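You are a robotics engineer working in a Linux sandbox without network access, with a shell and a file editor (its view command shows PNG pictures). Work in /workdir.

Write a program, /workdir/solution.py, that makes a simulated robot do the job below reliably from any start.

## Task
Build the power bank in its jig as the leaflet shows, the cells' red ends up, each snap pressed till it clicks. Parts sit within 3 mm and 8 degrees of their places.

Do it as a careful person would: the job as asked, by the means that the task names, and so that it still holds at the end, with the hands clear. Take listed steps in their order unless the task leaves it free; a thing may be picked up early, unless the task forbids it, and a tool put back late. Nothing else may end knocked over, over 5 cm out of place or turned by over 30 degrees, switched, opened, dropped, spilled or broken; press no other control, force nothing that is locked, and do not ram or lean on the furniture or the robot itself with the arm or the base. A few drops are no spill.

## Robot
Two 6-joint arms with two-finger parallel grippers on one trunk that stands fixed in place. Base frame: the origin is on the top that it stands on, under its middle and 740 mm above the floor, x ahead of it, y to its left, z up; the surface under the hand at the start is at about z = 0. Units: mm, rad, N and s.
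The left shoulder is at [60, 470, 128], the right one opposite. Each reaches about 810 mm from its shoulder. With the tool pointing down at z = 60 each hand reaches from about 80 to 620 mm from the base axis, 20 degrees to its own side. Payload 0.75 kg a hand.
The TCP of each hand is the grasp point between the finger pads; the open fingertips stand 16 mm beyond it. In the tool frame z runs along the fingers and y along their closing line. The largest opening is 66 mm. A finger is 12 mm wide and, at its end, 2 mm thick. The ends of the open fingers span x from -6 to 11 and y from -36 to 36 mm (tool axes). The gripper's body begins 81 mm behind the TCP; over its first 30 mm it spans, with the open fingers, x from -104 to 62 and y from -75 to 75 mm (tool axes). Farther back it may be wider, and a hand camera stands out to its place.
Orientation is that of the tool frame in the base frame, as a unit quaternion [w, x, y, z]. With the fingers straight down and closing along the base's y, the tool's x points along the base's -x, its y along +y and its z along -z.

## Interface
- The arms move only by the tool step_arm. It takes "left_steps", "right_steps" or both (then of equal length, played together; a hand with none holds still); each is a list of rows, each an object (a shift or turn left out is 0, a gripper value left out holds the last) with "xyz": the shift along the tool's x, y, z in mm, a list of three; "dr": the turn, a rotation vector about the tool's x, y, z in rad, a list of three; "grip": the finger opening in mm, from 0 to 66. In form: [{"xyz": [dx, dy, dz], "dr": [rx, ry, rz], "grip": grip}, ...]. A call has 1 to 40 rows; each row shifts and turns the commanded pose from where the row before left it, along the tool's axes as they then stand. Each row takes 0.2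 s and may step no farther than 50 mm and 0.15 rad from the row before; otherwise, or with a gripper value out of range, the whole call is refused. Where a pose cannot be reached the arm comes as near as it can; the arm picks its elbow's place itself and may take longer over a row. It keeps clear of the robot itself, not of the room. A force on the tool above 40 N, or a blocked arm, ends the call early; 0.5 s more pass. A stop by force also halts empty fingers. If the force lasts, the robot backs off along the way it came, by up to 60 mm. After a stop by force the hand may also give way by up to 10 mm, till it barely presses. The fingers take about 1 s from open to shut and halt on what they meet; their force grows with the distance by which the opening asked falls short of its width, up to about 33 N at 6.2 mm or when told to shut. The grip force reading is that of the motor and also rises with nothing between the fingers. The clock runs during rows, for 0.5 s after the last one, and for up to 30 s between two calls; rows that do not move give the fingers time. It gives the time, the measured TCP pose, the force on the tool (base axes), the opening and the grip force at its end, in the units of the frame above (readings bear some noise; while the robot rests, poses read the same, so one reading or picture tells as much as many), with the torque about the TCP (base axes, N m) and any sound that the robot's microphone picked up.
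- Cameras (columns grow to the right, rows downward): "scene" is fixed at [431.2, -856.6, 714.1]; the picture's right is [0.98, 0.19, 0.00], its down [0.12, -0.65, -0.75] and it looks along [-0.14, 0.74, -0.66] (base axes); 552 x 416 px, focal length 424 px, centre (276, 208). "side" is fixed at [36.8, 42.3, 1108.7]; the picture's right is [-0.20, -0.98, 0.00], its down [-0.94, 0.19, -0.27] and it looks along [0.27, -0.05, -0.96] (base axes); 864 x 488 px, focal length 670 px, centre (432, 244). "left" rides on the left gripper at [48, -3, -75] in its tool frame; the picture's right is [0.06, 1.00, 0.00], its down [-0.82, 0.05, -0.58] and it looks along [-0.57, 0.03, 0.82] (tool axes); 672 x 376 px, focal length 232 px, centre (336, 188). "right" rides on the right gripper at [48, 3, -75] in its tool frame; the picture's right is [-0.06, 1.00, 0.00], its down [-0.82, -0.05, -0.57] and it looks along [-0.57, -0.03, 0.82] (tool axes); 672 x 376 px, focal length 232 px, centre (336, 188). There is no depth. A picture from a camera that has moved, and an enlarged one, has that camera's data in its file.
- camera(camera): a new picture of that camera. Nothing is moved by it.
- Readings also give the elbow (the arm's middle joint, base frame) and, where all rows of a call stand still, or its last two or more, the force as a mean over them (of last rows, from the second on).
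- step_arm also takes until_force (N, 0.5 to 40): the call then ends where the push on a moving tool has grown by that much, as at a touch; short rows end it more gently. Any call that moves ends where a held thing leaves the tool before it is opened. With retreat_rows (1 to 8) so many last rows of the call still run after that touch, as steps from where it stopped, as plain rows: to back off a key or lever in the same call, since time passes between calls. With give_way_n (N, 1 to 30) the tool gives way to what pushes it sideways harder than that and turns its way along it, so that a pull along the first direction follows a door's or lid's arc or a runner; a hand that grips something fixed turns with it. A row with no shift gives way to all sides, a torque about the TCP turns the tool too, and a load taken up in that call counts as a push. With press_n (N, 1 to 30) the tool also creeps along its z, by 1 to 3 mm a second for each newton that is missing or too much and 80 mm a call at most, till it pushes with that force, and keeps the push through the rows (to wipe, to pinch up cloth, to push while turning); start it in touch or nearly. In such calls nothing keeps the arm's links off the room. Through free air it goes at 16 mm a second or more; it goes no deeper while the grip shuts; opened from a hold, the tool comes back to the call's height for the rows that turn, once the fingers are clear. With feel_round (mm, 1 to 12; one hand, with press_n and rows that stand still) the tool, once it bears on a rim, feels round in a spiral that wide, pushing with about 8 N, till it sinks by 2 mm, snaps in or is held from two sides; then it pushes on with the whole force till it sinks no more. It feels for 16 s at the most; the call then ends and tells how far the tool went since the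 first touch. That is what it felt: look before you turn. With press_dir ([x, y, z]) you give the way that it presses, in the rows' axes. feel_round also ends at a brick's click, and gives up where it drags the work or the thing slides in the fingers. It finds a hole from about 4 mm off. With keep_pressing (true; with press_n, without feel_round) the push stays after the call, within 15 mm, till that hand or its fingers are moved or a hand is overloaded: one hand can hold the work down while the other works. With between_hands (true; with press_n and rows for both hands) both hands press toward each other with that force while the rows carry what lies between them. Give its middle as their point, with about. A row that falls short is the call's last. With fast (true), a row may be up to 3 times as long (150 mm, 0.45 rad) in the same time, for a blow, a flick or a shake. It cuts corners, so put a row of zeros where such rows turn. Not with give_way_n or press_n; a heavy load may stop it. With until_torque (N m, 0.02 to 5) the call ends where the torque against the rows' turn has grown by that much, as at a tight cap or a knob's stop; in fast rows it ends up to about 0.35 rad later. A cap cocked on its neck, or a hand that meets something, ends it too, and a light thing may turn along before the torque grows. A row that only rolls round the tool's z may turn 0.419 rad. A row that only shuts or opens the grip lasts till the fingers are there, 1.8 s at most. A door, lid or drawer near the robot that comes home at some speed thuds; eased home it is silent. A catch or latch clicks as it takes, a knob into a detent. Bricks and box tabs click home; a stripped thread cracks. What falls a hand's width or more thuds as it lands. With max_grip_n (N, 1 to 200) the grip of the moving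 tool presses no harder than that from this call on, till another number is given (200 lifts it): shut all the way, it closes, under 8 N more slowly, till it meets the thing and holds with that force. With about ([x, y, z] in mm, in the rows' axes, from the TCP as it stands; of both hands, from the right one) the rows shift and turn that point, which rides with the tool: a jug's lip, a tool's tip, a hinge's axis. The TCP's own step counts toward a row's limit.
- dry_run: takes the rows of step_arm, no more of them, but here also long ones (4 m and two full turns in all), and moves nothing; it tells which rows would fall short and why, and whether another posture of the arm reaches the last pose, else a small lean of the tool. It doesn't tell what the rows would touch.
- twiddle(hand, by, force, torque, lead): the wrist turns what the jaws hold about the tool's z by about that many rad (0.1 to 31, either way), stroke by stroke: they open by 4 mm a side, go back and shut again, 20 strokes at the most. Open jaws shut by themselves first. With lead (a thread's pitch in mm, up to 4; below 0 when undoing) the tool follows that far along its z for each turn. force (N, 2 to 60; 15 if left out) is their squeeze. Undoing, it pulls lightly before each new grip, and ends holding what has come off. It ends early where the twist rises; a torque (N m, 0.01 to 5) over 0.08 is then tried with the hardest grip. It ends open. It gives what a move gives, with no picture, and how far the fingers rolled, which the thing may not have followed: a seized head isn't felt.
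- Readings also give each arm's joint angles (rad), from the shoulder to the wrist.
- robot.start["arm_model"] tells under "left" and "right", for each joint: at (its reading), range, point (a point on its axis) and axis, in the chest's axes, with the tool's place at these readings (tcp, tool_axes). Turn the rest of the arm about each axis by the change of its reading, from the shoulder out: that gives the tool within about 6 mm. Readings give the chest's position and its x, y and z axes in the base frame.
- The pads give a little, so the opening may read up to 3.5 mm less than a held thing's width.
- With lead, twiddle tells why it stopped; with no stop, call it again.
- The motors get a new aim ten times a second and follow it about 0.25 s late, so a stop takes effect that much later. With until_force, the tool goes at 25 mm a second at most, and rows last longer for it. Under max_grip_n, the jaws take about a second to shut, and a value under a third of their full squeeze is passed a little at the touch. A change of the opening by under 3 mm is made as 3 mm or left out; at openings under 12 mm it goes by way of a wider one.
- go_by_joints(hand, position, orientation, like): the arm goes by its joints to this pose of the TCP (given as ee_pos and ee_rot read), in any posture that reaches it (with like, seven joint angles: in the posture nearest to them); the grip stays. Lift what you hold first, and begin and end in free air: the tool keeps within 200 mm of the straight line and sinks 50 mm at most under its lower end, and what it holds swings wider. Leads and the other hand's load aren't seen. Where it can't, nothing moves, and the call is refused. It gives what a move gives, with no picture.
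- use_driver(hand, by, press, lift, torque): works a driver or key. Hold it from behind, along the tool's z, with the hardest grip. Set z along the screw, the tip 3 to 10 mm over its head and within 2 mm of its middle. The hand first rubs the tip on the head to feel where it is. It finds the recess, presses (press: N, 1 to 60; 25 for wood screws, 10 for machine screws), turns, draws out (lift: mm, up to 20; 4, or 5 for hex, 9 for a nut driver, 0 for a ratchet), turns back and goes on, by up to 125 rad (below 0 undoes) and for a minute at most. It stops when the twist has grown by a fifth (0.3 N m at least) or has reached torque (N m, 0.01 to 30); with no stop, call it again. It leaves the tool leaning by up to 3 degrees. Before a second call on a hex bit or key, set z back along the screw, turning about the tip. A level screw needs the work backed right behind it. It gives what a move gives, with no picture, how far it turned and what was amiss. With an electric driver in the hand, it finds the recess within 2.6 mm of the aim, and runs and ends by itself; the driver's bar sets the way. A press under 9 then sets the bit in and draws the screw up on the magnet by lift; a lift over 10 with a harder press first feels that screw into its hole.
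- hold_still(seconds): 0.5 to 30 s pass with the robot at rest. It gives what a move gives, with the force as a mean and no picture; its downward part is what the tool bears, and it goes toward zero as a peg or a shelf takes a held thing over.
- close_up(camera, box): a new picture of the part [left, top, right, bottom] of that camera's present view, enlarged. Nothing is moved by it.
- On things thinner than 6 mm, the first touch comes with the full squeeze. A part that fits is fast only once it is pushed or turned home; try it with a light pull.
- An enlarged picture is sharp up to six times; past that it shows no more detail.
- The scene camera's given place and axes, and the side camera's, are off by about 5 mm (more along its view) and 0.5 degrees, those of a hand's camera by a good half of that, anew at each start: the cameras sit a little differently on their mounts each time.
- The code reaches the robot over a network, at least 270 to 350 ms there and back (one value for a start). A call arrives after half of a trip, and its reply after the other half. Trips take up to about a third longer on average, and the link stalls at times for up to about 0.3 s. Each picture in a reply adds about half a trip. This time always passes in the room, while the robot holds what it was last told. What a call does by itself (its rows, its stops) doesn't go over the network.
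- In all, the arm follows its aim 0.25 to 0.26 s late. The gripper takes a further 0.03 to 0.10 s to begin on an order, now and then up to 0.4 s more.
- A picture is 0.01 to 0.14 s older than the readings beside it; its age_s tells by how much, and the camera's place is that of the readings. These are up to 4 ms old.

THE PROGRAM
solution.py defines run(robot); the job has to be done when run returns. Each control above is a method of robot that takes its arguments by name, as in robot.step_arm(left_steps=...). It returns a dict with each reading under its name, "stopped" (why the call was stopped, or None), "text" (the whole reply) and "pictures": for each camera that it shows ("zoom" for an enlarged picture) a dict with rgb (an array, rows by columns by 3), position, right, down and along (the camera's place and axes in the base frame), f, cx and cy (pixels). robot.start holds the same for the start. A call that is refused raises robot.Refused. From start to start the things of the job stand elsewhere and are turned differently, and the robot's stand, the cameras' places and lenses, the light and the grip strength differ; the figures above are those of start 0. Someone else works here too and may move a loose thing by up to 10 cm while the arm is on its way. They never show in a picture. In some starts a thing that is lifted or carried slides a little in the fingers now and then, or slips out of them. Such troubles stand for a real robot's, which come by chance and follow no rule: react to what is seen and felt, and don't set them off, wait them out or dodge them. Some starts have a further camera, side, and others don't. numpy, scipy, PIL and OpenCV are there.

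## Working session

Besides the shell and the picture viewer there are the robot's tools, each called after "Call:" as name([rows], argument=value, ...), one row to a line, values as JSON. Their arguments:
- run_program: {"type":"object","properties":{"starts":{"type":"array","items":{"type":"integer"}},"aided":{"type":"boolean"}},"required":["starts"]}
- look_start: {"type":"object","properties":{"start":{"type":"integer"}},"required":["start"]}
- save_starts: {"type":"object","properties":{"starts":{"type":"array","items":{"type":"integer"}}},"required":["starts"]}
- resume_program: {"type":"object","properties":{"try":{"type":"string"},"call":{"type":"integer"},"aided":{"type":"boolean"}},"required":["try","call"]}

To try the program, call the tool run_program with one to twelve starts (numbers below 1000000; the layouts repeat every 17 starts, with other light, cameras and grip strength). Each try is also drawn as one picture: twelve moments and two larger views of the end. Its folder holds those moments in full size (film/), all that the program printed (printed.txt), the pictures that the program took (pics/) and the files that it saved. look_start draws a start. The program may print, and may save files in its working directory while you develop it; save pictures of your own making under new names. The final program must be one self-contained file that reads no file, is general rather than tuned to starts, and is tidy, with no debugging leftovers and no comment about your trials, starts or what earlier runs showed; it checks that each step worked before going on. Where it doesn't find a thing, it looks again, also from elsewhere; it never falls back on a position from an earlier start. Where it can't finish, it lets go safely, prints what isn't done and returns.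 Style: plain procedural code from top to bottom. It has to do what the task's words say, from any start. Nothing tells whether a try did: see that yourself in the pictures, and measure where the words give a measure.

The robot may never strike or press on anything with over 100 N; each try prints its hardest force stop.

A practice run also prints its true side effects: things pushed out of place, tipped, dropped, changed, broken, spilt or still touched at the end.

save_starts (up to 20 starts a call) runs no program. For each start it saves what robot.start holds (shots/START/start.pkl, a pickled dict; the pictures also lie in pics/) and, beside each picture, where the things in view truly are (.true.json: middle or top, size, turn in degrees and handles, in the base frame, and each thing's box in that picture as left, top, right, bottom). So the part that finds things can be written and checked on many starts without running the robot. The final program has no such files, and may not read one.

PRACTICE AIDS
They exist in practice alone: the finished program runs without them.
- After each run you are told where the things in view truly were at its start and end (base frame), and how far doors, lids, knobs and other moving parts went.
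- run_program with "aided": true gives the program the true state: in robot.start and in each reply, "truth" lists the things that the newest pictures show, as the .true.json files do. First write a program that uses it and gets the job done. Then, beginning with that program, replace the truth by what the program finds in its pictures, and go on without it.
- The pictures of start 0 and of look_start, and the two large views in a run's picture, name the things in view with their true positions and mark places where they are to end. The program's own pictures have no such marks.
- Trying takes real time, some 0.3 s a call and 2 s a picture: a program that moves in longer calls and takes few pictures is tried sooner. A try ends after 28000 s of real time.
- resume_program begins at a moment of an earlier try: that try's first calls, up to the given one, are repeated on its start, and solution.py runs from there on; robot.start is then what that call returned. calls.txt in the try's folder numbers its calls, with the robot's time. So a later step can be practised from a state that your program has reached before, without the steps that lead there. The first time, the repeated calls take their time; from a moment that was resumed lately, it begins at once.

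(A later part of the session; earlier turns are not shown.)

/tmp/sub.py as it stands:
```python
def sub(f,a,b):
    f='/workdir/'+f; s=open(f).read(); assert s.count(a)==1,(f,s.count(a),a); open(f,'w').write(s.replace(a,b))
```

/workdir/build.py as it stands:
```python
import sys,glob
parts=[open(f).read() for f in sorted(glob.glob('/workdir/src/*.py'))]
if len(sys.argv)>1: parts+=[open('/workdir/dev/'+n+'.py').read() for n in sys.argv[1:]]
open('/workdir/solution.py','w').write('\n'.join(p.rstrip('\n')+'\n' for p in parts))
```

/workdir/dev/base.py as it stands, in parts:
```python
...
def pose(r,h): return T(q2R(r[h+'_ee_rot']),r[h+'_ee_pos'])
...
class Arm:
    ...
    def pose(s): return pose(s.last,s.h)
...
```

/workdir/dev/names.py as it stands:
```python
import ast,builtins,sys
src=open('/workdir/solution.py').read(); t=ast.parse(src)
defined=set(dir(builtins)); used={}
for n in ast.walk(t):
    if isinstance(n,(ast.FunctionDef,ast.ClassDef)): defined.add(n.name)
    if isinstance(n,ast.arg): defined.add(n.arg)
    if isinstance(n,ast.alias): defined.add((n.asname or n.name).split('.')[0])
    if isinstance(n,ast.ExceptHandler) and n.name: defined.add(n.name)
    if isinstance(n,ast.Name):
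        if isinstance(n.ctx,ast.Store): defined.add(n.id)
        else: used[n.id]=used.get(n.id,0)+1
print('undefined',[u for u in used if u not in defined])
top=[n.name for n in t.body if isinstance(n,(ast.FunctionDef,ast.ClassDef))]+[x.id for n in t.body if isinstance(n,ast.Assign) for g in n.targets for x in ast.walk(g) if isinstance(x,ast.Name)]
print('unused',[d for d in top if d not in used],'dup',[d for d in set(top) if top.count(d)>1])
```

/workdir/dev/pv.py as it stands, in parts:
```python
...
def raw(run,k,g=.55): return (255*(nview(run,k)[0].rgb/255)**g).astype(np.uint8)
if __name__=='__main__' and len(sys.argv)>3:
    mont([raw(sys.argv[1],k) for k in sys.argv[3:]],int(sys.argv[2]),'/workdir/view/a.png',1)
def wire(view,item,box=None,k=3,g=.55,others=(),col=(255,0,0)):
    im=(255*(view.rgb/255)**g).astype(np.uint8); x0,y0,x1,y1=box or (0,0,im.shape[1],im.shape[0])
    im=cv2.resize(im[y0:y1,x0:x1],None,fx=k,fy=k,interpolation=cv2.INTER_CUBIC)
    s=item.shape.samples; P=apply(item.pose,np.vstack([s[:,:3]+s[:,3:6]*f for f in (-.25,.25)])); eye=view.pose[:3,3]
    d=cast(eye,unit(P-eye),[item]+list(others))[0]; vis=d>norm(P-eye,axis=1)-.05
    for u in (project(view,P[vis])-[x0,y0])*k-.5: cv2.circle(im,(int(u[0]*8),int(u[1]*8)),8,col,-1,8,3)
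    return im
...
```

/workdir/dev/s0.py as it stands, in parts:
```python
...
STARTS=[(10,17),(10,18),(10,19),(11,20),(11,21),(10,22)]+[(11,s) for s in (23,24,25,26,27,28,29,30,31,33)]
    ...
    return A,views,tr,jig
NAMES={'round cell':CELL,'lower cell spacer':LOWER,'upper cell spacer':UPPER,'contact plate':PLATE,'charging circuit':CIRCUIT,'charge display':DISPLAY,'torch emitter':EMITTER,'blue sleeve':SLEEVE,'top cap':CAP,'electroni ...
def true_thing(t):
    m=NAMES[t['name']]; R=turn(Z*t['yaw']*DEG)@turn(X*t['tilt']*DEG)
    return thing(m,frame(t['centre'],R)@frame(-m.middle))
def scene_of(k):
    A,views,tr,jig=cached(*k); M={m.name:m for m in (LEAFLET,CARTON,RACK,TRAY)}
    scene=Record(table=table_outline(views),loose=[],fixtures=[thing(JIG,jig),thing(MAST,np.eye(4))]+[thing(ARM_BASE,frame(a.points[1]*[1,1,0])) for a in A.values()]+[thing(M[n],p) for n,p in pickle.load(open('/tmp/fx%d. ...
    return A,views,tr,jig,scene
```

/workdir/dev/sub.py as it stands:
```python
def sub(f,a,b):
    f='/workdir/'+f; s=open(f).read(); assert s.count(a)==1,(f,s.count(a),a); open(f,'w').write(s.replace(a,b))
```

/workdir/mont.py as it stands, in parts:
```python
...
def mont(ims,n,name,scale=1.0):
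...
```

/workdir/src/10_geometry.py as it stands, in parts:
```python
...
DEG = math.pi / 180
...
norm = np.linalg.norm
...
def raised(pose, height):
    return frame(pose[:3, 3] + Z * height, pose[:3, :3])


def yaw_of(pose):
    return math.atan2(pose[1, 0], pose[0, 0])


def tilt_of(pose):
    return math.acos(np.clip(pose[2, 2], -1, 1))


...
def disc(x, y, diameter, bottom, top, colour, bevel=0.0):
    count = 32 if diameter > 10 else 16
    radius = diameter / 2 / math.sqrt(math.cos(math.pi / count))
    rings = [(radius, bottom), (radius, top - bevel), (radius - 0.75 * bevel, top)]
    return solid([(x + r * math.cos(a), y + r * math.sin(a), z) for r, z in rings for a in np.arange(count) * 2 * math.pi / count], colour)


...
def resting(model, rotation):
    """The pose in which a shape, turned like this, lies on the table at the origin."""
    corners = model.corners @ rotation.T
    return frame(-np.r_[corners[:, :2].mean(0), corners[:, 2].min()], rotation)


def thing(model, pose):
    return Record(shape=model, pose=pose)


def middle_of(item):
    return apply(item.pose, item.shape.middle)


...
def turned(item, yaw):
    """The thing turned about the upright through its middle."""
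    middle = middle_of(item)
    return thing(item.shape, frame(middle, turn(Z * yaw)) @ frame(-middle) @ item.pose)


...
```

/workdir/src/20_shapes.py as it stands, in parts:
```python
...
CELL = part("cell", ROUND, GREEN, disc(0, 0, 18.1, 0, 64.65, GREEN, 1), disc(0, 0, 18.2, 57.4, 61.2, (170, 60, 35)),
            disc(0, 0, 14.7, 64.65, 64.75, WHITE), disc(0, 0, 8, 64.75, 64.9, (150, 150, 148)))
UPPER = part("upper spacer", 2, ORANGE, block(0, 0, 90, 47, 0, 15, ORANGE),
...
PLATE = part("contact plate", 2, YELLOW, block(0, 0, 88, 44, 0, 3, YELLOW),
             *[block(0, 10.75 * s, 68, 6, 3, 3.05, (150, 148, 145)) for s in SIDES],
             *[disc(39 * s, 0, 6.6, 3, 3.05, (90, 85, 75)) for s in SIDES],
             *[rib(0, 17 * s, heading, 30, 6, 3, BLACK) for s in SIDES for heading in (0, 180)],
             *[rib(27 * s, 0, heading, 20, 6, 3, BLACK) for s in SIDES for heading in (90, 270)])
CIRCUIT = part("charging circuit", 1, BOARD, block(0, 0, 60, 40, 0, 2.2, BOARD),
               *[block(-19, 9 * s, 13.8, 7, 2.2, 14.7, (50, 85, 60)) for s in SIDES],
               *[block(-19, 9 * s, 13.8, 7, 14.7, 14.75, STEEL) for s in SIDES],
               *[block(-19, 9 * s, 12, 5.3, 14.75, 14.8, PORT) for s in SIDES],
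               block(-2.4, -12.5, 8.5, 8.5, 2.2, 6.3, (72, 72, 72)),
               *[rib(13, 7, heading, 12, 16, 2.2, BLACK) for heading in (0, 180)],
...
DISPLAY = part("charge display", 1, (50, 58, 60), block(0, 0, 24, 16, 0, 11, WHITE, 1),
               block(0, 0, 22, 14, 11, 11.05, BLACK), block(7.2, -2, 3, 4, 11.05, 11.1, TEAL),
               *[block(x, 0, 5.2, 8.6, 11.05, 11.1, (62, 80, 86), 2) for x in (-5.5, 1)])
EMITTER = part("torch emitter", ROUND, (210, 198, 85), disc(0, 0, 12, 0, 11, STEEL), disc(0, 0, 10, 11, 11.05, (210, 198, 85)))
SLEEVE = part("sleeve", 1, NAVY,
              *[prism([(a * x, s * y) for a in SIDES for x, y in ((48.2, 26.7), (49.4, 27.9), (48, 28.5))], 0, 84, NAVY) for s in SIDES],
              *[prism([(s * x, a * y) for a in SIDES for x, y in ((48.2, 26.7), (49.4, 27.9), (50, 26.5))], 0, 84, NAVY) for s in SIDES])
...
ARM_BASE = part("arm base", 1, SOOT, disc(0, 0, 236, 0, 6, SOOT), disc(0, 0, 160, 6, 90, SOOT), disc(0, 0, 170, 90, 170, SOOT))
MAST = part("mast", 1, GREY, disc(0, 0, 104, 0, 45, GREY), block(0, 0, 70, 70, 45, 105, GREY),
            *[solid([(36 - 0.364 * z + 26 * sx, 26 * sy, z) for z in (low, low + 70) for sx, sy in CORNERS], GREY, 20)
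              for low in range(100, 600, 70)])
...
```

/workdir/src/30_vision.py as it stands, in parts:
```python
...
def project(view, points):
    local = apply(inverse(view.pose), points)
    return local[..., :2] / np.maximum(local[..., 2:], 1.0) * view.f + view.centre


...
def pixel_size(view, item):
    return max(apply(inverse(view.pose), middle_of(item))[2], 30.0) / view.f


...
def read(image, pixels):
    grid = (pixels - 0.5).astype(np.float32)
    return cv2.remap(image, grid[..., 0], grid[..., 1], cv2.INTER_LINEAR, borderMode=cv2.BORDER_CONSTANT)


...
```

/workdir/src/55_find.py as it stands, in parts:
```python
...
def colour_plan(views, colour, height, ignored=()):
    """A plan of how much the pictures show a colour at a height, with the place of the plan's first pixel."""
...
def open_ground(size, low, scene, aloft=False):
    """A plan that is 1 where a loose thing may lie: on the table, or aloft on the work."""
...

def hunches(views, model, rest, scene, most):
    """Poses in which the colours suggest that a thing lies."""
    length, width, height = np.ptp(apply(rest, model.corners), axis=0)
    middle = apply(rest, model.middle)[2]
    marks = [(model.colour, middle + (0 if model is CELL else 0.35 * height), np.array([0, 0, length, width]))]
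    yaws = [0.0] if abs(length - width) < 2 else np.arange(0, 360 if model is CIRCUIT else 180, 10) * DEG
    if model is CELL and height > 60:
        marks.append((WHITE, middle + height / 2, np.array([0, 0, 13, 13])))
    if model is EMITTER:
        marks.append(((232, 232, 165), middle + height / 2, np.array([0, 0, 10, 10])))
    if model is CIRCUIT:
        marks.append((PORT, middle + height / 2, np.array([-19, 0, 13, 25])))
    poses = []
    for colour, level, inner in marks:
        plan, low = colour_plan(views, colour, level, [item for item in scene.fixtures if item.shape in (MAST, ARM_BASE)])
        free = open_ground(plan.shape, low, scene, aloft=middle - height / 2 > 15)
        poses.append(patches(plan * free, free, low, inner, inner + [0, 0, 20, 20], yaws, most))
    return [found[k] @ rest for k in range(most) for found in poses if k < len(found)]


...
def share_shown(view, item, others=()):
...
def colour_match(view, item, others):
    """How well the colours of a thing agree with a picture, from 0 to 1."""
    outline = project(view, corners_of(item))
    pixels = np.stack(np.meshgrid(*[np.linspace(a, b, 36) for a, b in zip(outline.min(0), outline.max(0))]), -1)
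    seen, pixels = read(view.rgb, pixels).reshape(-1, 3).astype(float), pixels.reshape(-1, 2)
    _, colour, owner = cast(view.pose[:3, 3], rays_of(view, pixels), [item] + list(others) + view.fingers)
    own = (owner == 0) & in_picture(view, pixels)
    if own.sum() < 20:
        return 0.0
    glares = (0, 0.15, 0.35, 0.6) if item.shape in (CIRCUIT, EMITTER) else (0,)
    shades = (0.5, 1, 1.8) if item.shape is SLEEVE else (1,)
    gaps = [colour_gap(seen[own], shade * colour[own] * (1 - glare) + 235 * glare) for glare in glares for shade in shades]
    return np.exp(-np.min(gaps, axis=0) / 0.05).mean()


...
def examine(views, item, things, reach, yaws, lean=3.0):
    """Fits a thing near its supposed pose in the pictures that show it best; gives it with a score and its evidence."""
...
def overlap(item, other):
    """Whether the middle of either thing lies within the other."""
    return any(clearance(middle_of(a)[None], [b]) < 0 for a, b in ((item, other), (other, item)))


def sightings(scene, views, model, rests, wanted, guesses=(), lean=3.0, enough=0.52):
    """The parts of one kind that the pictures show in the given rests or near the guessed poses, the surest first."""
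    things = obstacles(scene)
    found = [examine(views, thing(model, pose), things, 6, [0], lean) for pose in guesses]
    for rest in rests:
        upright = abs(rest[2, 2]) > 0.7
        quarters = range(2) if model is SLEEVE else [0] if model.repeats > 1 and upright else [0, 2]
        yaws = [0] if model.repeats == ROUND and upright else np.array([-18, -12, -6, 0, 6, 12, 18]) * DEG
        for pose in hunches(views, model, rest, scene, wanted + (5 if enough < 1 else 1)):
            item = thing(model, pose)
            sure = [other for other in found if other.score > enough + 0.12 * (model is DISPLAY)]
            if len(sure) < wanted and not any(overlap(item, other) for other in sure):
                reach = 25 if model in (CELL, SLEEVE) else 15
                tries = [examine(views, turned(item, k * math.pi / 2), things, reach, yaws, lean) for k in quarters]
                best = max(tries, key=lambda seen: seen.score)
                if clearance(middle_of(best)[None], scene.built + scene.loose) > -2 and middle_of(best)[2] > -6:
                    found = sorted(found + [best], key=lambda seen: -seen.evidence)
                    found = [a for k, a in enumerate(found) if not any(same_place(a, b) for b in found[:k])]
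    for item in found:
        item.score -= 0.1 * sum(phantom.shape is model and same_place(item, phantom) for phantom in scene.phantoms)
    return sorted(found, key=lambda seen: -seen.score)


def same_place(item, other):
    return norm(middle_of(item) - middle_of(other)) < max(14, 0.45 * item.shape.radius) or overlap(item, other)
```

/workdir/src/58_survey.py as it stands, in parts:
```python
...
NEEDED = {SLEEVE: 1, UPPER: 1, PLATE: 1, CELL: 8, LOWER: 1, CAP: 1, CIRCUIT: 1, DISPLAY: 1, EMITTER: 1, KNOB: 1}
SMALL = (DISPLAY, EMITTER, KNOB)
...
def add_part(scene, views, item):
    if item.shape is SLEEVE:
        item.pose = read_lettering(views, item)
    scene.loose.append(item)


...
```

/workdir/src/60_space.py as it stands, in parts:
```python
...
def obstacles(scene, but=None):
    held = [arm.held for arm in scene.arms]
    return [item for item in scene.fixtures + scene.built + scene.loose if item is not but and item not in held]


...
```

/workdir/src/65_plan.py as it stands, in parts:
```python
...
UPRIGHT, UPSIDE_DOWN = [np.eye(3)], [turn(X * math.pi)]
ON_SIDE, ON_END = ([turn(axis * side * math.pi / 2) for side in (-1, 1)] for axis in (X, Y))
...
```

```bash
cd /workdir && cat > dev/t7.py <<'E'
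exec(open('/workdir/dev/s0.py').read())
from multiprocessing import Pool
def note(*a,**k): pass
def g(k):
    A,views,tr,jig,scene=scene_of(k); scene.arms=list(A.values()); scene.built=[]; scene.phantoms=[]; scene.jig=scene.fixtures[0]; t0=time.process_time(); o=[]
    for a in scene.arms: a.held=None
    T=[true_thing(t) for t in tr if t['name']!='electronics board']
    for model, wanted in NEEDED.items():
        rotations = ON_SIDE[:1] if model is SLEEVE else UPRIGHT + ON_SIDE[:1] if model is CELL else UPRIGHT
        rests = [raised(resting(model, rotation), 10 if model in SMALL + (PLATE,) else 0) for rotation in rotations]
        got=sightings(scene, views, model, rests, wanted); w=''
        for item in got[:wanted]:
            if item.score > 0.33: add_part(scene, views, item)
            e=min([norm(middle_of(t)-middle_of(item)) for t in T if t.shape is model],default=-1)
            w+=' %d%s'%(100*item.score,'' if e<5 else '!%d'%e)+('L' if tilt_of(item.pose)>1 and model is CELL else '')
            if model is SLEEVE: w+='y%d'%((yaw_of(item.pose)/DEG-[t for t in tr if 'sleeve' in t['name']][0]['yaw']+90)%360-90)
        o.append(model.name[:3]+w+('(%d)'%(100*got[wanted].score) if len(got)>wanted else ''))
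    return '%d %s t%.0f'%(k[1],' '.join(o),time.process_time()-t0)
with Pool(2) as p: print('\n'.join(p.map(g,STARTS)))
E
export OPENBLAS_NUM_THREADS=1; time python3 dev/t7.py 2>&1 | tail -20
```

```text
17 sle 68!8y180 upp 73!5 con 61 cel 71 68 68 65!5 64 62 60 57!5 low 88 top 85!5 cha 75!5 cha 81(21) tor 79(26) red 63 t8
18 sle 71!5y179 upp 80 con 61 cel 74 74 71 71 65 62 61 58 low 81 top 89 cha 78 cha 70 tor 77(24) red 52 t8
19 sle 75!8y179 upp 82 con 59!8 cel 76!5 75!5 73!6 71!5 71 68!7 68!7 48!7L(43) low 85!6 top 84!9 cha 78!8 cha 73!6(40) tor 68!9(30) red 42(0) t14
20 sle 65!5y179 upp 57!9 con 60 cel 69 67 66 66 62!5 60 60 50!5(44) low 84 top 90!5 cha 85 cha 82 tor 74(0) red 53 t13
21 sle 71y179 upp 71!6 con 59 cel 72 71 71!7 70 65 62!5 62 59(10) low 87 top 90 cha 82 cha 79(52) tor 73(22) red 41(5) t10
22 sle 71!9y179 upp 78 con 55!8 cel 73!6 72!6 70!6 67!5 65!6 65!5 62!6 62 low 90!5 top 83!8 cha 79!8 cha 83!9(54) tor 72!8(10) red 55 t9
23 sle 74y179 upp 81!5 con 60 cel 73 69!5 68 68 68 66 64 59!6 low 88 top 86 cha 71 cha 45!359(39) tor 70(22) red 59 t9
24 sle 67y179 upp 81!5 con 61!5 cel 71 70 70 69 68!7 66 65 61 low 79(26) top 90 cha 80 cha 83!5 tor 72(39) red 56 t8
25 sle 72!5y180 upp 68!5 con 63 cel 72 71 68 67 67 65!5 54 53 low 85 top 78 cha 85 cha 80!7 tor 74(12) red 44(7) t8
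26 sle 68y179 upp 73 con 55 cel 71 69 69 64 63 60!6 55!5 44!30L(39) low 84 top 88 cha 82 cha 80(35) tor 75(24) red 47(8) t15
27 sle 72!5y179 upp 83!6 con 62 cel 77!5 76 75 70 70 60!6 56 52 low 86 top 89 cha 83 cha 75(48) tor 62(7) red 47(0) t9
28 sle 72!6y180 upp 82!5 con 63 cel 74 72 71 70 69 66 64 63 low 83 top 81 cha 78 cha 81!5(7) tor 70 red 54 t7
29 sle 51y180(24) upp 79!6 con 63!5 cel 75!8 72!5 71!6 71!6 68!6 61!5 60!8 53!7 low 79!8 top 83!7 cha 77!6 cha 80!6(18) tor 70!6 red 41(7) t10
30 sle 72y179 upp 78 con 60!5 cel 73 71 67 64!5 61 60 52!5 43L(37) low 88 top 85!5 cha 76 cha 72(45) tor 70(6) red 37(8) t16
31 sle 67!5y180 upp 83 con 60 cel 69 66 64 64 63 62 60 54 low 78 top 89 cha 81!5 cha 71!14 tor 80(14) red 55 t8
33 sle 75!8y179 upp 87!9 con 61!5 cel 74!10 72!9 72!6 71!10 71!6 68!8 65!8 56!9 low 81!11 top 84!5 cha 84 cha 73!7 tor 74!6(0) red 61 t10
real	1m28.028s
user	2m45.487s
sys	0m1.242s
```

```bash
cd /workdir && cat > /tmp/t.py <<'E'
exec(open('/workdir/dev/s0.py').read())
exec(open('/workdir/dev/pv.py').read().split("\n",1)[1].replace("__name__=='__main__'","0"))
def note(*a,**k): pass
ims=[]
for k in [(10,19),(11,26),(11,30)]:
    A,views,tr,jig,scene=scene_of(k); scene.arms=list(A.values()); scene.built=[]; scene.phantoms=[]; scene.jig=scene.fixtures[0]
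    for a in scene.arms: a.held=None
    t=[t for t in tr if t['name']=='round cell' and t['tilt']>20]; print(t)
    got=sightings(scene, views, CELL, [resting(CELL,r) for r in UPRIGHT+ON_SIDE[:1]], 8)
    for it in got[7:]: print(k,round(it.score,2),round(it.evidence),middle_of(it),it.pose[:3,2])
    it=got[7]
    vs=sorted(views,key=lambda v:-share_shown(v,it)**2/pixel_size(v,it))[:4]
    for v in vs:
        u=project(v,np.array(t[0]['centre'],float)); x,y=np.clip(u-[70,60],0,[672-140,376-120]).astype(int)
        ims.append(wire(v,it,(x,y,x+140,y+120),3,.8))
mont(ims,4,'/workdir/view/a.png',1)
E
export OPENBLAS_NUM_THREADS=1; python3 /tmp/t.py
```

```text
[{'name': 'round cell', 'centre': [230.0, -46.0, 9.0], 'size': [18.0, 18.0, 65.0], 'yaw': 91.0, 'tilt': 90, 'foot_top_z': [-4.0, 22.0]}]
(10, 19) 0.49 14 [223.22 -48.95   9.35] [-1.   -0.01 -0.01]
(10, 19) 0.44 5 [399.35 256.45  13.  ] [0.39 0.92 0.07]
(10, 19) 0.42 3 [522.48  23.42  15.79] [0.97 0.23 0.05]
(10, 19) 0.39 2 [176.04 181.13   8.31] [-0.32  0.95 -0.  ]
(10, 19) 0.33 1 [416.79 292.98  13.41] [0.42 0.91 0.01]
(10, 19) 0.28 3 [409.81 120.14   6.81] [ 0.54  0.84 -0.  ]
(10, 19) 0.21 1 [ 270.66 -344.87   33.22] [ 0.01 -0.03  1.  ]
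(10, 19) 0.14 0 [560.85  72.5   34.28] [0.   0.03 1.  ]
(10, 19) 0.03 0 [556.93  20.94  32.61] [-0. -0.  1.]
(10, 19) 0.0 0 [ 734.89 -276.93   33.12] [ 0. -0.  1.]
(10, 19) 0.0 0 [ 745.48 -260.     32.45] [0. 0. 1.]
(10, 19) 0.0 0 [ 772.56 -299.86   32.45] [0. 0. 1.]
[{'name': 'round cell', 'centre': [297.0, 108.0, 9.0], 'size': [18.0, 18.0, 65.0], 'yaw': 178.0, 'tilt': 90, 'foot_top_z': [-4.0, 22.0]}]
(11, 26) 0.44 9 [434.94 180.33  11.77] [0.62 0.78 0.05]
(11, 26) 0.4 5 [151.42 154.97  13.26] [-0.41  0.91  0.04]
(11, 26) 0.38 3 [408.64  74.85   6.92] [ 0.85  0.52 -0.02]
(11, 26) 0.37 5 [378.92 165.82   2.1 ] [ 0.53  0.85 -0.03]
(11, 26) 0.35 5 [299.4  105.83   8.55] [0.05 1.   0.01]
(11, 26) 0.12 0 [286.67  85.68  32.19] [0.   0.02 1.  ]
(11, 26) 0.1 0 [501.47  21.79  30.57] [0.01 0.01 1.  ]
(11, 26) 0.09 0 [502.38 -21.54  31.61] [ 0.01 -0.    1.  ]
(11, 26) 0.06 0 [ 564.56 -622.43   32.73] [0. 0. 1.]
(11, 26) 0.05 0 [ 697.21 -612.1    30.25] [-0.01  0.01  1.  ]
(11, 26) 0.0 0 [ 658.06 -633.5    31.64] [-0. -0.  1.]
(11, 26) 0.0 0 [ 634.4  -643.75   32.45] [0. 0. 1.]
[{'name': 'round cell', 'centre': [269.0, -213.0, 12.0], 'size': [18.0, 18.0, 65.0], 'yaw': -154.0, 'tilt': 85, 'foot_top_z': [-2.0, 26.0]}]
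(11, 30) 0.43 9 [ 270.56 -211.63   12.29] [-0.01 -1.    0.08]
(11, 30) 0.38 3 [453.86 174.51   9.77] [ 0.55  0.84 -0.01]
(11, 30) 0.33 3 [357.76  82.17   3.41] [ 0.48  0.87 -0.03]
(11, 30) 0.31 1 [544.22 270.4   11.1 ] [0.56 0.83 0.  ]
(11, 30) 0.22 1 [ 424.94 -155.97    7.2 ] [-0.9   0.44 -0.  ]
(11, 30) 0.21 0 [274.07 116.93  28.69] [0.   0.01 1.  ]
(11, 30) 0.18 0 [231.08  74.81  28.45] [-0. -0.  1.]
(11, 30) 0.17 0 [ 262.66 -172.33   23.82] [ 0.   -0.03  1.  ]
(11, 30) 0.14 0 [ 261.34 -206.21   33.18] [0.   0.01 1.  ]
(11, 30) 0.12 0 [ 469.78 -131.17   31.14] [-0.01  0.    1.  ]
(11, 30) 0.11 0 [470.59  12.99  31.9 ] [-0.   -0.01  1.  ]
(11, 30) 0.04 0 [574.02 107.59  31.44] [-0.    0.02  1.  ]
```

View /workdir/view/a.png

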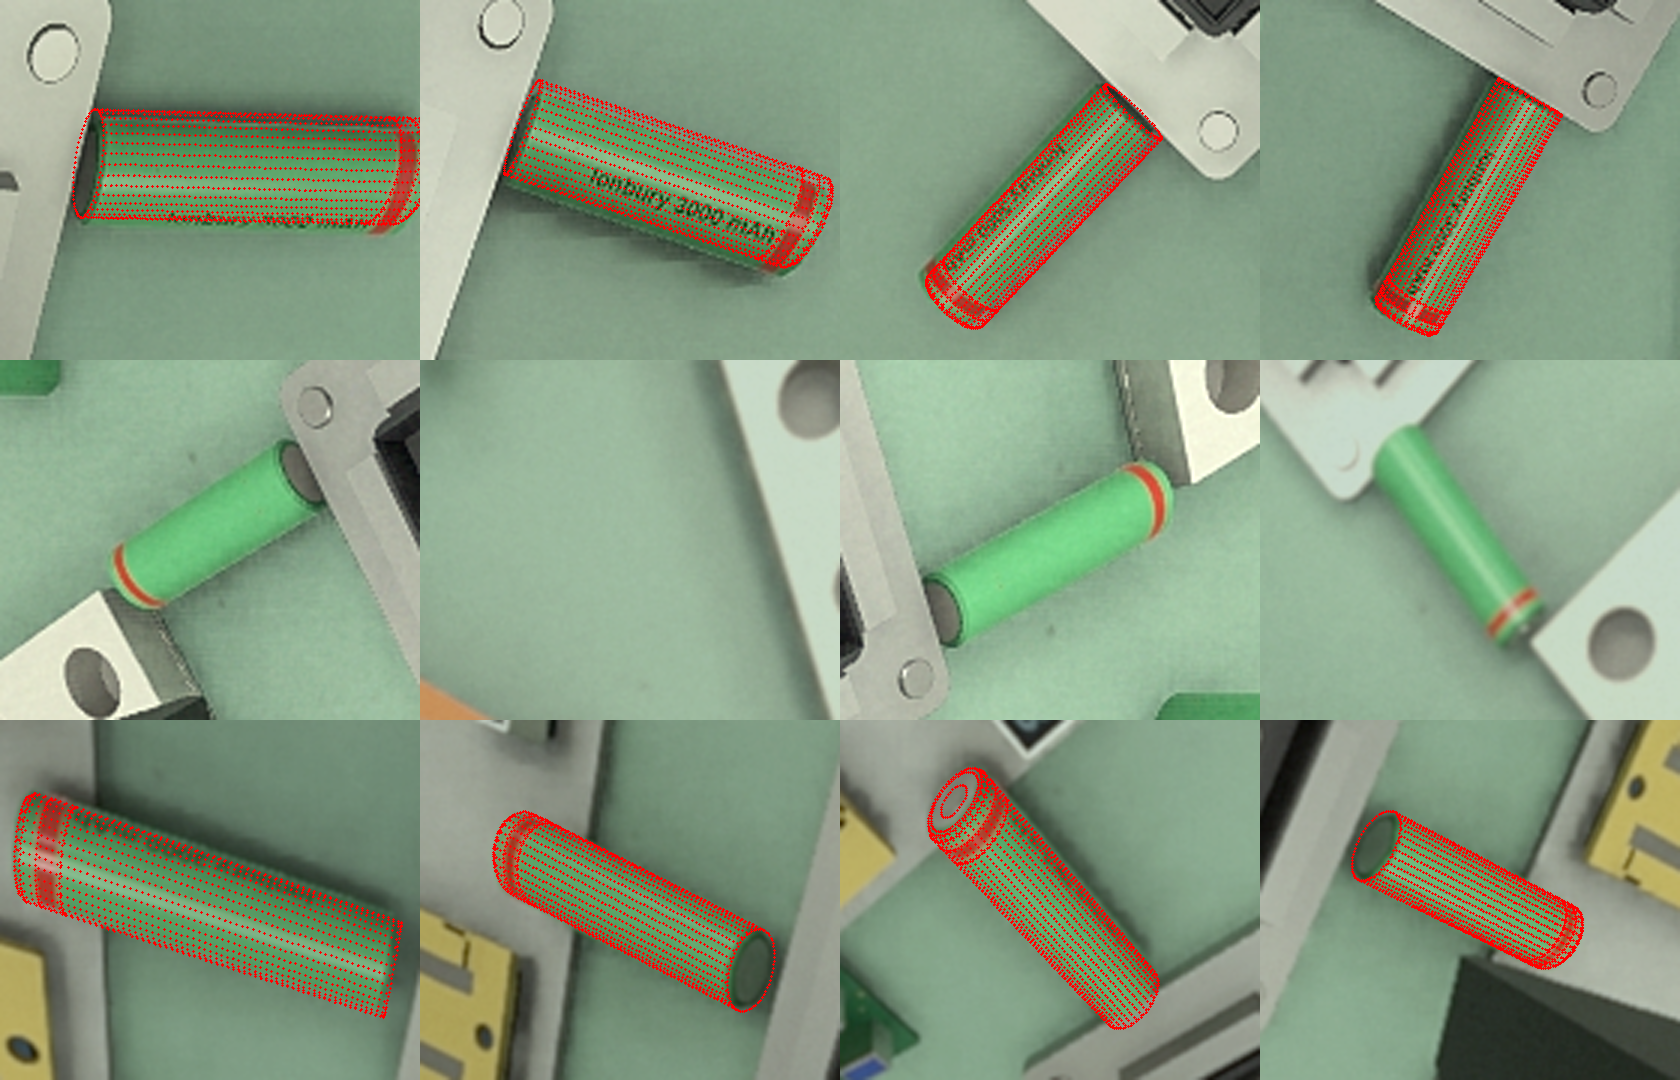

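```bash
cd /workdir && python3 - <<'E'
exec(open('/workdir/dev/sub.py').read())
sub('src/20_shapes.py','''disc(0, 0, 8, 64.75, 64.9, (150, 150, 148)))''','''disc(0, 0, 8, 64.75, 64.9, (150, 150, 148)),
            disc(0, 0, 15.5, -0.1, 0.3, (130, 130, 125)))''')
f='src/55_find.py'
sub(f,'''def hunches(views, model, rest, scene, most):
    """Poses in which the colours suggest that a thing lies."""''','''def hunches(views, model, rest, scene, known, most):
    """Poses in which the colours that no known thing accounts for suggest that a part lies."""''')
sub(f,'''    poses = []
    for colour, level, inner in marks:
        plan, low = colour_plan(views, colour, level, [item for item in scene.fixtures if item.shape in (MAST, ARM_BASE)])
        free = open_ground(plan.shape, low, scene, aloft=middle - height / 2 > 15)
''','''    poses, aloft = [], middle - height / 2 > 15
    ignored = [item for item in scene.fixtures if item.shape in (MAST, ARM_BASE)] + known + ([] if aloft else scene.built)
    for colour, level, inner in marks:
        plan, low = colour_plan(views, colour, level, ignored)
        free = open_ground(plan.shape, low, scene, aloft)
''')
sub(f,'''        for pose in hunches(views, model, rest, scene, wanted + (5 if enough < 1 else 1)):
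            item = thing(model, pose)
            sure = [other for other in found if other.score > enough + 0.12 * (model is DISPLAY)]
            if len(sure) < wanted and not any(overlap(item, other) for other in sure):
                reach = 25 if model in (CELL, SLEEVE) else 15
                tries = [examine(views, turned(item, k * math.pi / 2), things, reach, yaws, lean) for k in quarters]
''','''        known = [other for other in scene.loose + sure if other.shape is model or other.shape is CELL]
        for pose in hunches(views, model, rest, scene, known, wanted - len(sure) + (5 if enough < 1 else 1)) if len(sure) < wanted else []:
            item = thing(model, pose)
            if len(sure) < wanted and not any(overlap(item, other) for other in sure):
                reach = 25 if model in (CELL, SLEEVE) else 15
                tries = [examine(views, turned(item, k * math.pi / 2), things + sure, reach, yaws, lean) for k in quarters]
''')
sub(f,'''                    found = [a for k, a in enumerate(found) if not any(same_place(a, b) for b in found[:k])]
''','''                    found = [a for k, a in enumerate(found) if not any(same_place(a, b) for b in found[:k])]
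                    sure = [other for other in found if other.score > enough + 0.12 * (model is DISPLAY)]
''')
sub(f,'''    things = obstacles(scene)
    found = [examine''','''    things, sure = obstacles(scene), []
    found = [examine''')
sub(f,'''    glares = (0, 0.15, 0.35, 0.6) if item.shape in (CIRCUIT, EMITTER) else (0,)
    shades = (0.5, 1, 1.8) if item.shape is SLEEVE else (1,)''','''    glares = (0, 0.15, 0.35, 0.6) if item.shape in (CIRCUIT, EMITTER) else (0, 0.12) if item.shape in (CELL, SLEEVE) else (0,)
    shades = (0.5, 1, 1.8, 2.8) if item.shape is SLEEVE else (1, 1.5) if item.shape is CELL else (1,)''')
E
sed -i 's/^ims=\[\]/ims=[]/; s/for it in got\[7:\]/for it in got[7:10]/' /tmp/t.py; export OPENBLAS_NUM_THREADS=1; python3 /tmp/t.py;  python3 dev/t7.py 2>&1 | tail -20 | cut -c1-150
```

```text
[{'name': 'round cell', 'centre': [230.0, -46.0, 9.0], 'size': [18.0, 18.0, 65.0], 'yaw': 91.0, 'tilt': 90, 'foot_top_z': [-4.0, 22.0]}]
(10, 19) 0.72 39 [223.5  -46.97  11.11] [-1.   -0.    0.02]
(10, 19) 0.28 2 [ 269.94 -345.86   32.31] [ 0.02 -0.03  1.  ]
(10, 19) 0.16 0 [570.69  78.06  33.54] [0.02 0.02 1.  ]
[{'name': 'round cell', 'centre': [297.0, 108.0, 9.0], 'size': [18.0, 18.0, 65.0], 'yaw': 178.0, 'tilt': 90, 'foot_top_z': [-4.0, 22.0]}]
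(11, 26) 0.52 13 [299.3  105.16   8.4 ] [0.04 1.   0.02]
(11, 26) 0.23 1 [477.5   -8.87  36.6 ] [ 0. -0.  1.]
(11, 26) 0.2 0 [286.71  85.69  32.08] [0.   0.02 1.  ]
[{'name': 'round cell', 'centre': [269.0, -213.0, 12.0], 'size': [18.0, 18.0, 65.0], 'yaw': -154.0, 'tilt': 85, 'foot_top_z': [-2.0, 26.0]}]
(11, 30) 0.52 14 [ 269.8  -208.44   16.31] [-0.   -1.    0.02]
(11, 30) 0.25 0 [231.45 116.51  25.38] [0.   0.02 1.  ]
(11, 30) 0.23 0 [ 275.81 -183.68   35.91] [ 0.02 -0.01  1.  ]
17 sle 80!6y180 upp 73!5 con 61 cel 84 84 82 80 79 79 75 73!5 low 88 top 85!5 cha 75!5 cha 81(21) tor 79(26) red 63 t8
18 sle 80y179 upp 80 con 61 cel 85 83 83 83 80 75 73 67!9 low 81 top 89 cha 78 cha 70 tor 77(24) red 52 t9
19 sle 81!8y179 upp 82 con 59!8 cel 86!5 86!5 85!5 83!7 82 81!5 81!7 71!6L(28) low 85!6 top 84!9 cha 78!8 cha 73!6(50) tor 68!9(30) red 42(0) t11
20 sle 82y180 upp 57!9 con 60 cel 84!5 84 82 81 79!6 75 71 67!5(0) low 84 top 90!5 cha 85 cha 82 tor 74(0) red 53 t9
21 sle 83y179 upp 71!6 con 59 cel 86 84 83!7 83 83 79 77 75(14) low 87 top 90 cha 82 cha 79(52) tor 73(22) red 41(5) t10
22 sle 82!9y179 upp 78 con 55!8 cel 85!6 82!6 82!6 78!5 78!6 78!6 77 77!6 low 90!5 top 83!8 cha 79!8 cha 83!9(54) tor 72!8(10) red 55 t10
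23 sle 80y179 upp 81!5 con 60 cel 84 81 81!5 79!5 79 79 74 70!8 low 88 top 86 cha 71 cha 46!360(39) tor 70(22) red 59 t10
24 sle 81y180 upp 81!5 con 61!5 cel 86 85 85 85 85 81 81 76 low 79(26) top 90 cha 80 cha 83!5 tor 72(39) red 56 t8
25 sle 81!5y180 upp 68!5 con 63 cel 85 84 83 82 81 81 77!5 69 low 85 top 78 cha 85 cha 80!7 tor 74(12) red 44(7) t8
26 sle 81y179 upp 73 con 55 cel 83 81 81!5 80 79 77!6 73!5 52L(23) low 84 top 88 cha 82 cha 80(35) tor 75(24) red 47(8) t12
27 sle 80!5y179 upp 83!6 con 62 cel 87 87 86 85 83 73 70 68 low 86 top 89 cha 83 cha 75(48) tor 62(7) red 47(0) t10
28 sle 81!6y180 upp 82!5 con 63 cel 88 85 85 84 83 83 80!7 78!5 low 83 top 81 cha 78 cha 81!5(7) tor 70 red 54 t8
29 sle 77y179 upp 79!6 con 63!5 cel 86!7 85!5 83!6 82!6 82!5 80!6 73!7 71!7 low 79!8 top 83!7 cha 77!6 cha 80!6(14) tor 70!6 red 41(7) t8
30 sle 81y179 upp 78 con 60!5 cel 84 82 80 79 73 73 68 52!6L(24) low 88 top 85!5 cha 76 cha 72(45) tor 70(6) red 37(8) t12
31 sle 81!10y180 upp 83 con 60 cel 83 82 81 80 80 78 77 71 low 78 top 89 cha 81!5 cha 71!14 tor 80(14) red 55 t8
33 sle 82!8y179 upp 87!9 con 61!5 cel 86!9 85!9 84!6 83!10 81!6 80!8 75!8 71!10 low 81!11 top 84!5 cha 84 cha 73!7 tor 74!6(0) red 61 t9
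```

```bash
cd /workdir && rm -f ck/* && python3 build.py dev m1 && python3 dev/names.py
```

```text
undefined []
unused ['run'] dup ['_rec', '_m', 'TRAY']
```

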